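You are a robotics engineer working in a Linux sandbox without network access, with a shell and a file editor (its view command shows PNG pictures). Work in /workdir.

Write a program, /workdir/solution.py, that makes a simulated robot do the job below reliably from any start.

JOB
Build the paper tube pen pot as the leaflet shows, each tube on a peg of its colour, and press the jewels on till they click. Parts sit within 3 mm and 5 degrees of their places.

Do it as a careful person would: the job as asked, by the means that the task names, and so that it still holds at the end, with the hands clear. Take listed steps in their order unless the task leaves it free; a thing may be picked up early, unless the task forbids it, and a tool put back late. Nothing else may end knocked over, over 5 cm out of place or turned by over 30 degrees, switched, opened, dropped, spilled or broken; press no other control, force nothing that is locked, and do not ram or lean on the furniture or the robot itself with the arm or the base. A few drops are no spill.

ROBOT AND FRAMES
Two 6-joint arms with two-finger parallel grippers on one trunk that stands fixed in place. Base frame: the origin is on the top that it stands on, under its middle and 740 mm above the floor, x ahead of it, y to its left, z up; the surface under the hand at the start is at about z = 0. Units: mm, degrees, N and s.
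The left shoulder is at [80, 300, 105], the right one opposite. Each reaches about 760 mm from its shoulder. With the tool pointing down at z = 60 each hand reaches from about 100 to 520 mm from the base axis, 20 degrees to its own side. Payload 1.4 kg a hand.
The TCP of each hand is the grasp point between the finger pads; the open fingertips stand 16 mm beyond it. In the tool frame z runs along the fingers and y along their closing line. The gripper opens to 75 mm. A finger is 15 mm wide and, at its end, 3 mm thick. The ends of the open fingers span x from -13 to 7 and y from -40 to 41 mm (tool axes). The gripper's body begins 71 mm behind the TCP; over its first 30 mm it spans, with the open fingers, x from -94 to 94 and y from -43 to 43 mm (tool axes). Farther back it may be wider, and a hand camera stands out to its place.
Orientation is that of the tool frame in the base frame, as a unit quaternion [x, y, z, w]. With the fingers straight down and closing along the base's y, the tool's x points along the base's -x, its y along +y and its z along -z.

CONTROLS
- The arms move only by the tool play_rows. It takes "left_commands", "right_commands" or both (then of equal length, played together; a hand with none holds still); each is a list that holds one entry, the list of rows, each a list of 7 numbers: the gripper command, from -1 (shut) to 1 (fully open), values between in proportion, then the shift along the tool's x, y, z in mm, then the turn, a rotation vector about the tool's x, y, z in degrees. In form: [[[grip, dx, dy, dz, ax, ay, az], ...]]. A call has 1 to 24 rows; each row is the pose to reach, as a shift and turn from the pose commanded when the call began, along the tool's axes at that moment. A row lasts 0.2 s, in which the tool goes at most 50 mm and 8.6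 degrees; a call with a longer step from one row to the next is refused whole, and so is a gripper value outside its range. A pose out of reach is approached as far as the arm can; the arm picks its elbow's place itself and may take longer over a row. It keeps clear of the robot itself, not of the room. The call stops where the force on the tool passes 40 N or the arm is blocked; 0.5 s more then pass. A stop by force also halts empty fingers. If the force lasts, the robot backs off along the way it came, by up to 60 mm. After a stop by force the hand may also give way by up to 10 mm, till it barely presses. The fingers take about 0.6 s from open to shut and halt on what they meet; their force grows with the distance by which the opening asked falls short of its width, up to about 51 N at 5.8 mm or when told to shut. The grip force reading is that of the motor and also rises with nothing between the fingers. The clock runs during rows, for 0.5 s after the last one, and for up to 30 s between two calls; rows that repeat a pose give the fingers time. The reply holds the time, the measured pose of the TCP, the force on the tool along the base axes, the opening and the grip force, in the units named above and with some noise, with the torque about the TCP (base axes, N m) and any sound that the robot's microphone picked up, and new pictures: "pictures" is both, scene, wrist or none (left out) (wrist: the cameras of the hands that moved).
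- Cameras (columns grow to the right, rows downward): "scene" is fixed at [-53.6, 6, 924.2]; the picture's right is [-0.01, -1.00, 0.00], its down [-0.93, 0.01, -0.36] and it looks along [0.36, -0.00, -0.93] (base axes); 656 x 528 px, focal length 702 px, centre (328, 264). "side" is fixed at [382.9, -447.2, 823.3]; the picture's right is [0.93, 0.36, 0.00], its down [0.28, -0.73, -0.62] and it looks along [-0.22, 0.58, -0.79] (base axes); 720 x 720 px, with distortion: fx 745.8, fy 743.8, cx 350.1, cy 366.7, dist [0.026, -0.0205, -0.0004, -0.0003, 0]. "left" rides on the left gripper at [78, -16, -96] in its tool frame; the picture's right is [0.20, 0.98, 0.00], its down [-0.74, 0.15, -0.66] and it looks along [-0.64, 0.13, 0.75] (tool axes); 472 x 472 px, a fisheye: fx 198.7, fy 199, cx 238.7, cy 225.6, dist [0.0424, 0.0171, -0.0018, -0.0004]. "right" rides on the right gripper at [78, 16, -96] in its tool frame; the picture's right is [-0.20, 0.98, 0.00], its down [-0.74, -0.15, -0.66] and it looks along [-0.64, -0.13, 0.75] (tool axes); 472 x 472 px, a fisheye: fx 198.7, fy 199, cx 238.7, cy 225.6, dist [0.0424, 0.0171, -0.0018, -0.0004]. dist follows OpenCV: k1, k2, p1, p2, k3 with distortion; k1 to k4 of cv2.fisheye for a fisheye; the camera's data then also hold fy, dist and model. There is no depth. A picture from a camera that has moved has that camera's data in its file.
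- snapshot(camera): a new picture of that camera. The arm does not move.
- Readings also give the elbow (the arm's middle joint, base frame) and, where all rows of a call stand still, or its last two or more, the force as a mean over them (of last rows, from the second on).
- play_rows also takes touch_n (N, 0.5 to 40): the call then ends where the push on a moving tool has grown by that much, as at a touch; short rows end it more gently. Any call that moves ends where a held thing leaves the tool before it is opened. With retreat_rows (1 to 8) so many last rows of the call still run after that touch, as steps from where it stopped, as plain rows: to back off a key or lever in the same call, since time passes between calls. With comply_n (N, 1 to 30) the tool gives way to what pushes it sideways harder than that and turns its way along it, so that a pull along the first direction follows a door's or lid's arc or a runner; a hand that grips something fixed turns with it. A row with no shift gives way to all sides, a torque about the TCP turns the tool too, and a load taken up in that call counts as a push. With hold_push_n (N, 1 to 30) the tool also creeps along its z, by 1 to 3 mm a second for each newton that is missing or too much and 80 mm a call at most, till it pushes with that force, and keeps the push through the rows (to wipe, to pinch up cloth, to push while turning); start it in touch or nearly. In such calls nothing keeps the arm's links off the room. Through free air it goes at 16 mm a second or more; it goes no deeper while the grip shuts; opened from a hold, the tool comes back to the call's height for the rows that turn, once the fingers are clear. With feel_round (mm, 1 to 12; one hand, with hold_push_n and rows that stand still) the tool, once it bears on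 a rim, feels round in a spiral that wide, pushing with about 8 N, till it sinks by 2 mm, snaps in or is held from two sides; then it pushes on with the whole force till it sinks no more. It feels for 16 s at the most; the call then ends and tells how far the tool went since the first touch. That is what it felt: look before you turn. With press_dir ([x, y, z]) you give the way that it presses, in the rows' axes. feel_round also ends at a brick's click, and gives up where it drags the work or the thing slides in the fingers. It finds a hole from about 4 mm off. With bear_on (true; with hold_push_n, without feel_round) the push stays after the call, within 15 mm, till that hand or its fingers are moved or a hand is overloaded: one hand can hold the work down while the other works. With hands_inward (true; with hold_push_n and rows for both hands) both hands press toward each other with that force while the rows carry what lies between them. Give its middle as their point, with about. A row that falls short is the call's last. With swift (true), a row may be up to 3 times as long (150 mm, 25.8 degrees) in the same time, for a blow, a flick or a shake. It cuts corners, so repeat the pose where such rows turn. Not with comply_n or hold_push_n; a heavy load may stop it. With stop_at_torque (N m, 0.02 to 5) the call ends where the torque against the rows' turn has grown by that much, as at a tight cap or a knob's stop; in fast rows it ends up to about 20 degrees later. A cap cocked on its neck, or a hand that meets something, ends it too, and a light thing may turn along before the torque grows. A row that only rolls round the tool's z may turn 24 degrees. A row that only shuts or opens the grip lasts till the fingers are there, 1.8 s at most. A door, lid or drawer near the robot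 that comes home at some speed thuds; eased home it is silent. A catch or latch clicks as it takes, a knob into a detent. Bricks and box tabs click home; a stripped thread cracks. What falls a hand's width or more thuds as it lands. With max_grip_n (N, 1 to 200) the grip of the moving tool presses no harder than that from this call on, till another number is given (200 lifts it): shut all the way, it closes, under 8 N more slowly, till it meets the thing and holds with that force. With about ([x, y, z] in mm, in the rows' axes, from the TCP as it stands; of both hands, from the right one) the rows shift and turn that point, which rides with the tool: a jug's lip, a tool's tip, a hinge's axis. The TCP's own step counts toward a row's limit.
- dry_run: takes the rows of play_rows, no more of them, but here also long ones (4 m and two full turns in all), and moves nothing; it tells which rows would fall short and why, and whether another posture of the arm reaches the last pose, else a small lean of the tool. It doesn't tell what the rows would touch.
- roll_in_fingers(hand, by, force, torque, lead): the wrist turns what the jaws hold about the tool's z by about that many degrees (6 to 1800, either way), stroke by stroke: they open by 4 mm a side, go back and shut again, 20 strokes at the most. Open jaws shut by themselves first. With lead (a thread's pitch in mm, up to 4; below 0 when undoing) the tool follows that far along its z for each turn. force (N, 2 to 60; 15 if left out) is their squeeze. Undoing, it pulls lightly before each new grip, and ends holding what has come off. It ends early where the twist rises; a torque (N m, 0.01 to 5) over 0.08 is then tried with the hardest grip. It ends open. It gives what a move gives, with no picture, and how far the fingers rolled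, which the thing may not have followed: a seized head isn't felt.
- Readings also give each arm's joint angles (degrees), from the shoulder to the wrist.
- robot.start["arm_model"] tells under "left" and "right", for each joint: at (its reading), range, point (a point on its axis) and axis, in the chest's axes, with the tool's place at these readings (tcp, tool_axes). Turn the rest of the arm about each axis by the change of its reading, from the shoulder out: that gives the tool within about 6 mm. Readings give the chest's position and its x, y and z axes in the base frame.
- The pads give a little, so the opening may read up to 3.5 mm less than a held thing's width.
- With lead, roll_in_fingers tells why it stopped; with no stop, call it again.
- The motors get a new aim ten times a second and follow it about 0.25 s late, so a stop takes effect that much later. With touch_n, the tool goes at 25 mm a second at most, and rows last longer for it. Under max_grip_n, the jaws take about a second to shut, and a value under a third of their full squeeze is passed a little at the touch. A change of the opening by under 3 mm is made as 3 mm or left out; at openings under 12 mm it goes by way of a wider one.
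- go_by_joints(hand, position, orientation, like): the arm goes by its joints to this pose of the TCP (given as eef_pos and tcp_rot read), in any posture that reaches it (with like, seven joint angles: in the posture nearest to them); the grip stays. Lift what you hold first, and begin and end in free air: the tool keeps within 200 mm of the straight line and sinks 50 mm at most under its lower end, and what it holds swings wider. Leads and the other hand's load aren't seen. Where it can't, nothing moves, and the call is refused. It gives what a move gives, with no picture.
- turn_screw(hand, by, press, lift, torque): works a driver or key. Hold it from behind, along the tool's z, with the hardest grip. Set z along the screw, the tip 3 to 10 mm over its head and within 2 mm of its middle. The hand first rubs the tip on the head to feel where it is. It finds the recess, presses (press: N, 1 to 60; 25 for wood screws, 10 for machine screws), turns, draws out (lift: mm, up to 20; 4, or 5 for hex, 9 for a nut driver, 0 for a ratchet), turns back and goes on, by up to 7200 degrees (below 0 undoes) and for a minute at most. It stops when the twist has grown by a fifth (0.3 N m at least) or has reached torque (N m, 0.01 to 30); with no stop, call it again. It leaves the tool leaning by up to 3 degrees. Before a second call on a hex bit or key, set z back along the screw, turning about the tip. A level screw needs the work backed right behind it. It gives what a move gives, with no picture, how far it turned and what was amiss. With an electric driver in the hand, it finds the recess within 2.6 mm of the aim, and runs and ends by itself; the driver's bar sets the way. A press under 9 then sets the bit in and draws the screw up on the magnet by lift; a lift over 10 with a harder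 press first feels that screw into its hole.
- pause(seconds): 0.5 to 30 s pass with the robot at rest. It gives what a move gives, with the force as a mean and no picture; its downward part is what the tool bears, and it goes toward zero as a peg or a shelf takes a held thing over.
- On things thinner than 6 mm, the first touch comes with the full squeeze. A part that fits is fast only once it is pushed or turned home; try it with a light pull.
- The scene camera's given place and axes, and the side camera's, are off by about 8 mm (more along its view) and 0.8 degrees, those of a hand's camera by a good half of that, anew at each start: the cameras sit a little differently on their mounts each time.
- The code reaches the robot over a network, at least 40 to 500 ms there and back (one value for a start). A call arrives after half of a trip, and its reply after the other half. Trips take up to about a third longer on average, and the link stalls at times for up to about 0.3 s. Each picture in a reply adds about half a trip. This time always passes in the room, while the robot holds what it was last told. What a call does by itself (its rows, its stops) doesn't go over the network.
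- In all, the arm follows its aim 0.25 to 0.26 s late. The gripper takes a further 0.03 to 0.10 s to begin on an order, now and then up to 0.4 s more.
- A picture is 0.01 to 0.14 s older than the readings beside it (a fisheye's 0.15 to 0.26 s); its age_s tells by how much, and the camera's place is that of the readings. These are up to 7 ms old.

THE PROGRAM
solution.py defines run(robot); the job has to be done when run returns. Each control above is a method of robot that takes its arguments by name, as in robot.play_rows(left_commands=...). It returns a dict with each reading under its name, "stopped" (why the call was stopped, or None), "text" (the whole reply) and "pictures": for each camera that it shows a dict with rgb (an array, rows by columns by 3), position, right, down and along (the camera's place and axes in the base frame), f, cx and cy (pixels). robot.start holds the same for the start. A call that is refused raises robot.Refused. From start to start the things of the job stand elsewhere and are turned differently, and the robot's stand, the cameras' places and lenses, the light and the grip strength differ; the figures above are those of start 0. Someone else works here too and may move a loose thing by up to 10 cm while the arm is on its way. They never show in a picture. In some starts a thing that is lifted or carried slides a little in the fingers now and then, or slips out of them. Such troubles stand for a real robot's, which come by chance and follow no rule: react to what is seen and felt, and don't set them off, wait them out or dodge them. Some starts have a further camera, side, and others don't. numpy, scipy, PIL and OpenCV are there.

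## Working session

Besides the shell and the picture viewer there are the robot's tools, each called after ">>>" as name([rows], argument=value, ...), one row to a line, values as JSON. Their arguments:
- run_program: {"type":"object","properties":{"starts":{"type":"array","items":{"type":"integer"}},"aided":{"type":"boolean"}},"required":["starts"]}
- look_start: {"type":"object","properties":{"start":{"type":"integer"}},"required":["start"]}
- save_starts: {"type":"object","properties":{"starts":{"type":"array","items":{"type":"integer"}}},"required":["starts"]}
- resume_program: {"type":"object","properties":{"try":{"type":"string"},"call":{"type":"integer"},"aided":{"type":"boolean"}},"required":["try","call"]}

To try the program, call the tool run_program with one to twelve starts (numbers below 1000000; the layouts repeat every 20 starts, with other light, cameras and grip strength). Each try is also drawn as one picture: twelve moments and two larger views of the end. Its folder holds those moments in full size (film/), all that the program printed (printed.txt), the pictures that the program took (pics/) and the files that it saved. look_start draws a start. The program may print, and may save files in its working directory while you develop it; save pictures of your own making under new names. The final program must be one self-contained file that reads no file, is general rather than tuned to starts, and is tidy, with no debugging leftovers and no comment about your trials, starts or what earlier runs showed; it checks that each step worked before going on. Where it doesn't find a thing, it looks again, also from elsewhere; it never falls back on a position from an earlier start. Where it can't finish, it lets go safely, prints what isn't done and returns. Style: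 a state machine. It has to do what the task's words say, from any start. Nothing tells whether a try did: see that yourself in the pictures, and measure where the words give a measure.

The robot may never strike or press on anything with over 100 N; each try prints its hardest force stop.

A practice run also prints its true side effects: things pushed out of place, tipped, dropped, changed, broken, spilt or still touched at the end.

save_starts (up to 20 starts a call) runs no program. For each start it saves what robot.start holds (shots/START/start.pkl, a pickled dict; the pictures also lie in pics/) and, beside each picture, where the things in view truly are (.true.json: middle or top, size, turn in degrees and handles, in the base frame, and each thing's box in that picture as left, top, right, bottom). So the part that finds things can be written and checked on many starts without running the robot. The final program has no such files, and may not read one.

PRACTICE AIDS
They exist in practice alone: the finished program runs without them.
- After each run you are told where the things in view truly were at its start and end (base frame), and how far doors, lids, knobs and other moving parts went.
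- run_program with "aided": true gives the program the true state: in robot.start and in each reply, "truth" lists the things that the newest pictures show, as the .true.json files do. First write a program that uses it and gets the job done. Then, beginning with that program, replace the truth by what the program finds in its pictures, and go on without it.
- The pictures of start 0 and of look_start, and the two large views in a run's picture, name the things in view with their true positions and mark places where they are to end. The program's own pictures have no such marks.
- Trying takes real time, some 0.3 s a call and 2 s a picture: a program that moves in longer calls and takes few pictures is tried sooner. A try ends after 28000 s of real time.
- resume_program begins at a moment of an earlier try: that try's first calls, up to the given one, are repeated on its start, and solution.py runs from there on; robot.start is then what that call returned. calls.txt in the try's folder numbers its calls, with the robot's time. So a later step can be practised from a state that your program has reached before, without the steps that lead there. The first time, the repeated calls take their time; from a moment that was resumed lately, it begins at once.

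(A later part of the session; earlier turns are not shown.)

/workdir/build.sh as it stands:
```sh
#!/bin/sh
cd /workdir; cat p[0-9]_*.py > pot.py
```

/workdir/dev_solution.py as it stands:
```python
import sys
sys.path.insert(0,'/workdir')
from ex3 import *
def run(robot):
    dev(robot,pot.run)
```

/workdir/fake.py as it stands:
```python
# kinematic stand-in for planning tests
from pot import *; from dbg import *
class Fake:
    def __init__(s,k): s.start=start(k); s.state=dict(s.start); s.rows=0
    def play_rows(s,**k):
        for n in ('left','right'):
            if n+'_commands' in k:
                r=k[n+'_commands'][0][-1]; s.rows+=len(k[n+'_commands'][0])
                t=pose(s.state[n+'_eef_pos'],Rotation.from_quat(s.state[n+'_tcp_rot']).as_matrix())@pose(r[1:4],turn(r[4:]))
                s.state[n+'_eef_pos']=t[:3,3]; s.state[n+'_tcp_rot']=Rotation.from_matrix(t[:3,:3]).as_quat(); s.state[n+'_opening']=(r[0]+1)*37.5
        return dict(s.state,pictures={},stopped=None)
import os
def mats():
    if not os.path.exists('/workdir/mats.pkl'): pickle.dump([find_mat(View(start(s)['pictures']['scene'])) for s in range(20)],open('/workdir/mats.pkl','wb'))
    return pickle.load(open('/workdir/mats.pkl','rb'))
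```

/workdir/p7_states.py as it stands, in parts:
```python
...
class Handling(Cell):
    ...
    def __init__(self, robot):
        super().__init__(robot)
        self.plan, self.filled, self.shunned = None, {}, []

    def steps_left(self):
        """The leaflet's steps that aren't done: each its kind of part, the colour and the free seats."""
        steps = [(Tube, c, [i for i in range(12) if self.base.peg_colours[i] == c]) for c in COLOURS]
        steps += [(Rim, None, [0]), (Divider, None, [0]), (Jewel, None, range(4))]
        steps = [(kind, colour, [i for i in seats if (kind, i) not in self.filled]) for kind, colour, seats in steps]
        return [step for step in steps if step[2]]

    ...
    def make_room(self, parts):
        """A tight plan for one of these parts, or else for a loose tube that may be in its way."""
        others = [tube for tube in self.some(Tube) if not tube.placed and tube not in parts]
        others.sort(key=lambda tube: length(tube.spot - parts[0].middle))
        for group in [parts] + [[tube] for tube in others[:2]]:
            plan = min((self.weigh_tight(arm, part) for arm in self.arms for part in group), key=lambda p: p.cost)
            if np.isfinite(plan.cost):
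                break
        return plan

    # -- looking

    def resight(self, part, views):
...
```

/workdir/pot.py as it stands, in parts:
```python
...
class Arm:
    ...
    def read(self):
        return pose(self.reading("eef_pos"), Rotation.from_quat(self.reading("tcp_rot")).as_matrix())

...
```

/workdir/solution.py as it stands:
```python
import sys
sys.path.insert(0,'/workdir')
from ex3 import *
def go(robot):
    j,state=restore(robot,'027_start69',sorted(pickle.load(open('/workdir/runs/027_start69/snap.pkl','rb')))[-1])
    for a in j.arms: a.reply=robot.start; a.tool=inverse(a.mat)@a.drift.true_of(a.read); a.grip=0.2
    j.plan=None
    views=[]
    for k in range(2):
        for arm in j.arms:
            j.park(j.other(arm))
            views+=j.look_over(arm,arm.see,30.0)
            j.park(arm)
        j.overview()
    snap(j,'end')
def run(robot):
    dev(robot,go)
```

```bash
cd /workdir && sed -n 330,640p p7_states.py; cat t47.py drops.py
```

```text
        """Find the mat with the fixed cameras."""
        found = {c: find_mat(self.snapshot(c)) for c in ("scene", "side") if c in self.robot.start["pictures"]}
        found = {camera: poses for camera, poses in found.items() if poses}
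        if not found:
            raise Trouble("the mat isn't seen")
        mats = [mat for mat, _ in found.values()]
        apart = gap(mats[0], mats[-1])
        mat = nudged(mats[0], apart / 2 * (length(apart) < 35))
        self.arms = [Arm(self.robot, name, mat) for name in ("left", "right")]
        self.fixed = dict([(camera, eye) for camera, (_, eye) in found.items()][:1])
        return self.survey

    def survey(self):
        """Calibrate the hands' cameras and find the kit."""
        views = []
        for arm in self.arms:
            views += self.calibrate(arm, 30.0 * bool(self.failures))
            self.park(arm)
        views += self.overview()
        self.base = find_base(views)
        if self.base is None:
            raise Trouble("the pot's base isn't seen")
        self.identify(views)
        self.fixtures += [post(t.spot, t.spot, 7, MAT_Z + 30) for t in self.some(Tube)]
        for card in self.some(Divider):
            self.fixtures += [post(*apply(card.pose, [[x, -18, 0], [x, 18, 0]]), 4, MAT_Z + 22) for x in (-4, 4)]
        return self.choose

    def search(self):
        """Look for the loose parts anew."""
        views, self.plan = [], None
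        for arm in sorted(self.arms, key=lambda a: length(a.tool[:2, 3])):
            self.park(self.other(arm))
            views += self.look_over(arm, arm.see, 30.0)
            self.park(arm)
        views += self.overview()
        refit(self.base, views, 3, self.posts([self.base]))
        self.identify(views)
        return self.choose

    def choose(self):
        """Pick the next part, the arm and the grip."""
        if not self.steps_left():
            return self.finish
        kind, colour, seats = self.steps_left()[0]
        parts = [part for part in self.some(kind) if part.colour == colour and not part.placed]
        parts = [part for part in parts if length(apply(part.pose, part.balls[:, :3])[:, :2]).min() < BASE_HALF] or parts
        last, self.plan = self.plan and self.plan.arm, None
        if not parts:
            raise Trouble(f"no {kind.name} for this step is seen")
        plans = [self.weigh(arm, parts, seats, kind.lift) for arm in self.arms]
        if last and min(p.cost for p in plans) > 5:
            self.park(last)
            plans = [self.weigh(arm, parts, seats, kind.lift) for arm in self.arms]
        if not np.isfinite(min(p.cost for p in plans)):
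            plans = [self.weigh(arm, parts, seats, kind.lift[:-1]) for arm in self.arms]
        plan = min(plans, key=lambda p: p.cost + 1.0 * (p.arm is not last))
        if not np.isfinite(plan.cost) and kind is not Divider and self.failures < self.PATIENCE:
            self.failures += 1
            plan = self.make_room(parts)
        if not np.isfinite(plan.cost):
            raise Trouble(f"no arm can bring a {kind.name} to its place")
        self.park(self.other(plan.arm))
        self.plan = plan
        return self.approach

    def approach(self):
        """Bring the open fingers over the part."""
        plan = self.plan
        arm, part = plan.arm, plan.part
        top = min(plan.lift[-1], 62) if isinstance(part, Tube) and not part.fallen else plan.lift[-1]
        top = top if plan.seat is None else 45
        if arm.opening > plan.opening + 12:
            arm.play([], opening=plan.opening, rest=3, look=False)
        self.travel(arm, plan.over(top), self.space(arm, max(arm.opening, plan.opening)), opening=plan.opening)
        views = [arm.see()]
        self.resight(part, views)

        def above(view):
            if view:
                self.resight(part, views + [view])
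            return plan.over(height)

        for height, within in ((min(70, top), 2.0), (30, 1.0), (15, 0.8)) if plan.tight else ((30, 2.0),):
            self.settle(arm, above, within, speed=25, **{"touch_n": 10} if plan.tight else {})
        return self.grasp

    def grasp(self):
        """Close the fingers on the part, and lift it unless it is only to be set right in its seat."""
        plan = self.plan
        arm, part, posts = plan.arm, plan.part, self.posts([plan.part])

        def onto(view):
            if view and rate(part, view, posts) < 0.3:
                raise Trouble(f"the {part.name} isn't between the fingers")
            return plan.over(0)

        self.settle(arm, onto, 1.2, speed=8, touch_n=10)
        arm.play([], opening=0, rest=3, max_grip_n=part.squeeze)
        view, arm.clicked = arm.see(), part.placed
        if not self.holds():
            raise Trouble(f"the fingers missed the {part.name}")
        refit(part, [view], 3, posts)
        plan.hold = Hold(part, view, posts)
        plan.held = plan.hold.pose
        if plan.seat is not None:
            return self.fitting()
        plan.home = part.pose
        arm.go([shifted(arm.tool, plan.over(h)[:3, 3] - plan.over(0)[:3, 3]) for h in plan.lift[1:]], speed=20)
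        self.watch(arm.see())
        return self.put_down if plan.tight else self.carry

    def carry(self):
        """Bring the part over the free seat that suits the arm best."""
        plan = self.plan
        part, seats, held = plan.part, self.free_seats(), plan.held
        if plan.slid and part.regrip and self.failures < 3:
            raise BadGrip(f"the {part.name} slid in the fingers")
        for leeway in (0.0, 1.0, 2.0):
            costs = self.put_costs(plan.arm, [part], seats, spun(part.turns) @ inverse(held), leeway)
            if np.isfinite(costs.min()):
                break
        else:
            self.shunned.append(plan.home @ plan.grip)
            raise BadGrip(f"the {part.name} sits too askew in the fingers")
        s, t = np.unravel_index(costs.argmin(), costs.shape)
        plan.seat, plan.turn, hold = seats[s], part.turns[t], plan.hold
        view = self.bring(part.drop[-1], 7 * isinstance(part, Tube))
        self.follow_base(view)
        return self.fitting() if plan.hold is hold else self.carry

    def fitting(self):
        states = {Tube: self.slip_on, Rim: self.lay_on, Divider: self.feed_in, Jewel: self.press_on}
        return self.true_up if self.plan.part.placed else states[type(self.plan.part)]

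    def slip_on(self):
        """Slip the tube over its peg, far enough for the peg to guide it home."""
        if self.height() > 60:
            self.hover(100, 7, 3.0)
            self.hover(50, 7, 4.0)
        for offset in np.vstack([np.zeros((2, 3)), circle(2, 0, 3)]):
            self.hover(41, 0, 1.2, offset)
            if self.sink(20, offset=offset) < 27:
                if self.plan.tries:
                    self.sink(10, offset=offset)
                return self.release
        raise Trouble("the tube doesn't go on its peg")

    def lay_on(self):
        """Lay the rim on the tubes, its collar between them, allowing for how it shifts as it touches."""
        self.hover(13)
        offset = np.zeros(3)
        for within in (1.4, 1.4, 1.8, 2.2):
            self.hover(3, offset=offset)
            self.sink(-1.5, offset=offset)
            miss = gap(self.plan.part.pose, self.target())
            if length(miss[:3] * [1, 1, 0.7]) < within and length(miss[3:]) < 2:
                return self.release
            offset = np.clip(offset + miss[:3] * [0.4, 0.4, 0], -1.2, 1.2)
        raise Trouble("the rim doesn't sit on the tubes")

    def feed_in(self):
        """Feed the divider down through the rim's hole."""
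        ahead = unit(-self.plan.arm.tool[:3, 0] * [1, 1, 0])
        for along in (-0.7, -0.7, -3, 1.5):
            if self.height() > 50:
                self.hover(110, within=1.0, offset=along * ahead)
                self.sink(42, offset=along * ahead)
        if self.height() > 50:
            raise Trouble("the divider doesn't go through the rim")
        return self.slide_in

    def slide_in(self):
        """Feel for the slot, and slide the divider far enough into it to drop home."""
        for offset in [(0, 0), (0, 0), (-2.5, 0), (2.5, 0), (0, -2), (0, 2)] @ self.base.pose[:3, :2].T:
            self.hover(42, within=1.0, offset=offset)
            if self.sink(-1, offset=offset) < 13:
                return self.release
        self.hover(42)
        self.hover(110, within=3.0)
        raise Trouble("the divider doesn't go in its slot")

    def press_on(self):
        """Set the jewel on its stud, feeling for it ahead, back and aside, and press till it clicks."""
        arm = self.plan.arm
        ahead = unit(-arm.tool[:3, 0] * [1, 1, 0])
        spots = np.array([(0.7, 0), (0.7, 0), (2, 0), (-0.6, 0), (0.7, 1.3), (0.7, -1.3), (3.2, 0), (-1.9, 0)])
        for k, offset in enumerate(spots @ [ahead, np.cross(UP, ahead)]):
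            if k % 2 == 0:
                self.hover(16, within=1.5)
            self.hover(7.5, within=0.6, offset=offset)
            if self.sink(0, 4, 2, offset) < 2.6:
                self.press(arm)
            if arm.clicked:
                return self.true_up
        raise Trouble("the jewel doesn't click on")

    def true_up(self):
        """The jewel is fast on the rim: by it, set the rim right on the tubes."""
        arm, rim = self.plan.arm, self.filled[Rim, 0]
        last = sum(len(seats) for _, _, seats in self.steps_left()) < 2
        for within in (0.9, 0.9, 1.1, 1.3, 1.5) if last else (1.8, 2.0, 2.2):
            right, miss = self.follow_crown(arm.see())
            if miss < within:
                break
            arm.go([right @ inverse(rim.pose) @ arm.tool], speed=2, rest=3, touch_n=8)
            rim.pose = right
        return self.release

    def release(self):
        self.let_go()
        return self.check

    def check(self):
        """See that the part is in its place, from up to three sides; if it is a little off, take hold of it again."""
        plan = self.plan
        arm, part, views = plan.arm, plan.part, [plan.arm.see()]
        crooked = arm.clicked and self.follow_crown(views[0])[1] > 1.5
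        while True:
            quality, right = self.find_placed(views)
            if quality > (0.35 if arm.clicked else 0.55) and right and len(views) > isinstance(part, Divider):
                part.placed, self.filled[type(part), plan.seat] = True, part
                self.failures, self.shunned = 0, []
                if self.steps_left() or not crooked:
                    return self.choose
                break
            if len(views) == 3 or not self.peer(arm, part.spot, shun=views):
                break
            views.append(arm.see())
        if quality > 0.55 and plan.tries < 4:
            plan.tries += 1
            return self.approach
        if part.placed:
            return self.finish
        raise Trouble(f"the {part.name} isn't in its place")

    def put_down(self):
        """Set the part down where there is room; after a bad grip, any but a jewel goes back to where it stood."""
        plan = self.plan
        arm, part, plan.seat, plan.turn = plan.arm, plan.part, None, 0.0
        if plan.tight or isinstance(part, Jewel):
            homes, heights = self.resting_places(arm, part), part.lift[:-1]
        else:
            homes, heights = plan.home @ spun(part.turns), plan.lift
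        costs = self.rest_costs(arm, part, homes, inverse(plan.held)[None], heights)
        if np.isfinite(costs.min()):
            plan.home = homes[costs.argmin()]
            self.bring(heights[-1])
            self.hover(40, within=1.5)
            self.sink(-2, 5)
        else:
            plan.held = inverse(plan.grip)
            self.shunned.append(plan.home @ plan.grip)
            self.travel(arm, self.tool_for(plan.lift[-1]), self.space(arm, None, [part]))
            arm.go([self.tool_for(0)], speed=8, touch_n=5)
        self.let_go()
        part.pose = max(plan.home @ part.ends, key=lambda t: t[2, 2])
        return self.finish if self.failures > self.PATIENCE else self.search if isinstance(part, Divider) else self.choose

    def recover(self):
        """After trouble: try again with the part that is held, or else look for the parts anew."""
        plan = self.plan
        if plan is None:
            return self.search if self.base else self.survey if self.arms else self.begin
        arm, part = plan.arm, plan.part
        if plan.hold and self.holds():
            if isinstance(part, Jewel) and arm.clicked:
                return self.release
            if not isinstance(self.trouble, BadGrip):
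                self.shunned.append(arm.tool)
            plan.tries += 1
            self.rise(arm)
            self.watch(arm.see())
            return self.put_down if isinstance(self.trouble, BadGrip) or plan.tight or plan.tries > 2 else self.carry
        self.shunned.append(part.pose @ plan.grip)
        arm.play([], opening=plan.opening, rest=2, look=False)
        plan.hold = plan.held = None
        self.rise(arm)
        return self.search

    def give_up(self):
        plan = self.plan
        if plan and plan.hold and self.holds() and not plan.arm.clicked:
            self.rise(plan.arm)
            return self.put_down
        return self.finish

    def finish(self):
        """Leave the work with empty hands."""
        plan = self.plan
        if plan and plan.arm.shut:
            plan.arm.go([shifted(plan.arm.tool, (MAT_Z + 10 - plan.arm.tool[2, 3]) * UP)], speed=8, touch_n=4)
            self.let_go()
            self.rise(plan.arm)
        for arm in sorted(self.arms, key=lambda a: -length(a.tool[:2, 3])):
            self.park(arm)
        return self.report

    def report(self):
        left = [f"{len(seats)} {colour + ' ' if colour else ''}{kind.name}" for kind, colour, seats in self.steps_left()
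                ] if self.base else ["everything"]
        print(f"Not done: {', '.join(left)} ({self.trouble})." if left else "The pen pot is built.")


def run(robot):
    job = Job(robot)
    job.work(job.begin)
# Monte-Carlo of the planner: noisy holds, offsets, slips and moved things; no perception
import sys,time,os,types,pot,traceback
from fake import *
np.set_printoptions(precision=0,suppress=True)
Fake.Refused=type('Refused',(Exception,),{})
seed=int(sys.argv[1]); FALL=float(os.environ.get('FALL',0))
Arm.see=lambda self,view=None: types.SimpleNamespace(tool=self.tool,eye=(self.tool@self.mount)[:3,3])
Arm.picture=lambda self: None
Arm.posed=lambda self,view,wide: Arm.see(self)
Arm.calibrate=lambda self,v: True
pot.rate=lambda *a: 1.; pot.refit=lambda *a: 1.
pot.Hold=lambda part,view,posts: types.SimpleNamespace(pose=nudged(inverse(view.tool)@part.pose,np.r_[rng.normal(size=3)*[.7,.7,.6],rng.normal(size=3)*.3]))
def free_pose(j,part,make):
    for _ in range(3000):
        part.pose=make(); b=apply(part.pose,part.balls[:,:3])
        if (post_gaps(b,j.posts([part]))-part.balls[:,3]).min()>(-2 if part.name=='tube' else 3) and b[:,0].max()<212 and b[:,0].min()>-75 and abs(b[:,1]).max()<250: return
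    raise SystemExit('no free pose')
class FJ(Job):
    def overview(s): return []
    def identify(s,v): s.parts=s.world
    def resight(s,*a): pass
    def holds(s): return s.plan.arm.shut and not s.lost
    def watch(s,view,clear=True): s.plan.part.pose=view.tool@s.plan.held
    def follow_rim(s,v): pass
    def follow_base(s,v): pass
    def follow_crown(s,v): return None,0
    def find_placed(s,v): s.plan.part.pose=s.target(); return 1.,True
    def press(s,arm): arm.clicked=True
    def recover(s):
        if not s.lost: s.log.append(f'!!{s.trouble}')
        r=super().recover(); s.lost=False; return r
    def approach(s):
        p=s.plan.part
        if p.name in('rim','jewel') and rng.random()<.12:
            h=p.pose; free_pose(s,p,lambda: shifted(h,turn([0,0,rng.uniform(0,360)])@[rng.uniform(30,100),0,0])); s.log.append(f'MOVE{p.spot[:2]}'); s.lost=True; raise Trouble('moved')
        return super().approach()
    def carry(s):
        s.n+=1; p=s.plan.part
        if s.n in s.slips and p.name!='divider':
            h=s.plan.home; at=lambda: np.r_[h[:2,3]*rng.uniform(.4,1)+rng.normal(size=2)*25,MAT_Z]
            if p.name=='tube' and rng.random()<FALL: free_pose(s,p,lambda: pose(at()+TUBE_R*UP)@spun(rng.uniform(0,360))@pose(axes=turn([0,90,0]))@pose(-45*UP))
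            else: free_pose(s,p,lambda: pose(at())@spun(rng.uniform(0,360)))
            s.log.append(f'SLIP{"-FALL" if p.fallen else ""}{apply(p.pose,[0,0,p.high/2])[:2]}'); s.lost=True; raise Trouble('slip')
        return super().carry()
    def release(s):
        p=s.plan; s.log.append(p.part.name[0]+(f'{p.cost:.0f}' if p.cost>6 else '')); return super().release()
    def put_down(s):
        p=s.plan; r=super().put_down(); s.log.append(f'ASIDE({p.arm.name[0]}{p.cost:.0f}{" lying" if p.part.fallen else ""} {p.part.spot[:2]})'); return r
    def report(s): s.log.append('DONE' if not s.steps_left() else f'LEFT {s.trouble}')
def fb(v):
    b=Base(pose([0,0,MAT_Z])); b.peg_colours=[dict(p='purple',b='black',g='gold')[c] for c in 'pbggbppbggbp']; return b
pot.find_base=fb
def make(s):
    global rng
    rng=np.random.default_rng([seed,s]); m,P=pickle.load(open(f'v/world{s}.pkl','rb'))
    m=nudged(m,rng.normal(size=6)*[5,5,0,0,0,1])
    R=Fake(s); j=FJ(R); j.world=P; j.log=[]; j.lost=False; j.n=0; j.slips=set(rng.integers(1,19,2)); j.arms=[Arm(R,n,m) for n in('left','right')]
    j.parts=P; j.base=fb(0)
    if len(j.some(Jewel))<4:
        P.append(Jewel(None)); free_pose(j,P[-1],lambda: pose([rng.uniform(90,210),rng.uniform(-200,200),MAT_Z]))
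    j.parts=[]; j.base=None
    for a in j.arms:
        d=a.drift; d.hand=nudged(np.eye(4),rng.normal(size=6)*[2,2,2,2,2,2]); d.stand=nudged(np.eye(4),rng.normal(size=6)*[4,4,3,.5,.5,.5])
        d.true_of=lambda r,d=d: d.stand@r@d.hand; d.read_of=lambda t,d=d: inverse(d.stand)@t@inverse(d.hand); a.tool=inverse(m)@d.true_of(a.read)
    return j
if __name__=='__main__':
    for s in map(int,sys.argv[2:]):
        j=make(s); t=time.time()
        try: j.work(j.survey)
        except Exception: j.log.append(traceback.format_exc()[-500:])
        print(seed,s,' '.join(j.log).replace('t t','tt').replace('t t','tt')[:600],'...'+j.log[-1][:60] if len(' '.join(j.log))>600 else '',flush=True)
# dev only: let the held part go in mid-carry, to practise the recovery
from ex3 import *
import ex3
DROP={'at':None}
def dropper(robot):
    play=robot.play_rows
    def f(**k):
        n='left_commands' if 'left_commands' in k else 'right_commands'
        if DROP['at'] is not None and STATE[0]=='carry':
            rows=[list(r) for r in k[n][0]]; i=int(DROP['at']*len(rows)); DROP['at']=None
            for r in rows[i:]: r[0]=0.0
            k[n]=[rows]; say('DROP at row',i,'of',len(rows),np.array(rows[i]))
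        return play(**k)
    robot.play_rows=f
```

```bash
cd /workdir && python - <<'E'
s=open('p7_states.py').read()
s=s.replace("self.plan, self.filled, self.shunned = None, {}, []","self.plan, self.filled, self.shunned, self.cleared = None, {}, [], []")
s=s.replace("if not tube.placed and tube not in parts]\n","if not tube.placed and tube not in parts + self.cleared]\n")
s=s.replace("""            if np.isfinite(plan.cost):
                break
        return plan

    # -- looking""","""            if np.isfinite(plan.cost):
                self.cleared.append(plan.part)
                break
        return plan

    # -- looking""")
s=s.replace("self.failures, self.shunned = 0, []\n                if self.steps_left()","self.failures, self.shunned, self.cleared = 0, [], []\n                if self.steps_left()")
open('p7_states.py','w').write(s)
E
./build.sh; grep -n cleared p7_states.py
(python t47.py 5 0 1 2 3 4 5 6 7 8 9 > /tmp/a.txt 2>&1 &); python t47.py 5 10 11 12 13 14 15 16 17 18 19 > /tmp/b.txt 2>&1; sleep 20; cat /tmp/a.txt /tmp/b.txt
```

```text
51:        self.plan, self.filled, self.shunned, self.cleared = None, {}, [], []
160:        others = [tube for tube in self.some(Tube) if not tube.placed and tube not in parts + self.cleared]
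165:                self.cleared.append(plan.part)
553:                self.failures, self.shunned, self.cleared = 0, [], []
5 0 ttttttt SLIP[ -61. -173.] tt SLIP[-26. -73.] ttt r d j j j j DONE 
5 1 ttt SLIP[-55. 101.] tttttt SLIP[ -62. -130.] ttt r d j j j j DONE 
5 2 ttt SLIP[-23. 101.] ttttttttt r d SLIP[160.  34.] MOVE[ 118. -206.] MOVE[116. -40.] j j j j DONE 
5 3 ttttttt SLIP[ -2. 105.] ttttt r d SLIP[  55. -159.] j j j j DONE 
5 4 tttttttttttt r d j SLIP[ 71. -77.] SLIP[ 82. -45.] j j j7 DONE 
5 5 ttttt SLIP[ 16. 137.] ttt SLIP[ 34. 153.] tttt r d j j j ASIDE(l-6 [180.   0.]) j DONE 
5 6 tttt SLIP[   3. -150.] tttt SLIP[ 24. 190.] tttt r d MOVE[ 82. 125.] j j j j DONE 
5 7 t SLIP[-11. 153.] tttttttt SLIP[-33. 146.] ttt r d j j MOVE[156. 153.] j j DONE 
5 8 ttttttt SLIP[-20. 147.] tttt SLIP[-10.  89.] t r d j j j j DONE 
5 9 SLIP[ 40. 110.] tttttttttttt r d MOVE[101.  57.] SLIP[153. 100.] j j j j DONE 
5 10 tttttttttt SLIP[   2. -177.] tt r d j j j MOVE[191.  -3.] j DONE 
5 11 tttttt SLIP[ 5. 79.] ttttt SLIP[ -25. -135.] t r d j j j ASIDE(r-7 [180. -30.]) j DONE 
5 12 tttttttttttt SLIP[ 99. 127.] MOVE[146. 157.] MOVE[ 96. 193.] r d j SLIP[  78. -100.] MOVE[ 77. -62.] j j7 ASIDE(r-5 [180.   0.]) j DONE 
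5 13 tttt SLIP[  31. -133.] ttttt SLIP[ -11. -160.] ttt r d j j MOVE[166.  69.] j !!there is no free way MOVE[133.  33.] MOVE[124. 100.] j DONE 
5 14 tt SLIP[-12. 136.] ttttt SLIP[ -44. -192.] ttttt r d j MOVE[108. -64.] j j j DONE 
5 15 ttttttt SLIP[-56.  93.] ttt SLIP[ -34. -144.] tt r d MOVE[141. -64.] j j MOVE[181. -98.] j ASIDE(l-2 [180.   0.]) j DONE 
5 16 t SLIP[ 35. 126.] tttttttt SLIP[  -8. -182.] ttt r d j j j j DONE 
5 17 ttttttt SLIP[-17. 112.] t SLIP[ -67. -151.] tttt r d j MOVE[ 104. -222.] j j j DONE 
5 18 tttt SLIP[  48. -101.] tttttttt SLIP[110. 122.] r d j MOVE[179.  -4.] j j j DONE 
5 19 tttt SLIP[43. 78.] t SLIP[ -11. -143.] ttttttt r d j MOVE[158. -83.] j j j DONE 
```

```bash
cd /workdir && cp dev_solution.py solution.py && cp p[0-9]_*.py bak/ -n; mkdir -p bak2 && cp p[0-9]_*.py bak2/
```

```text
(no output)
```

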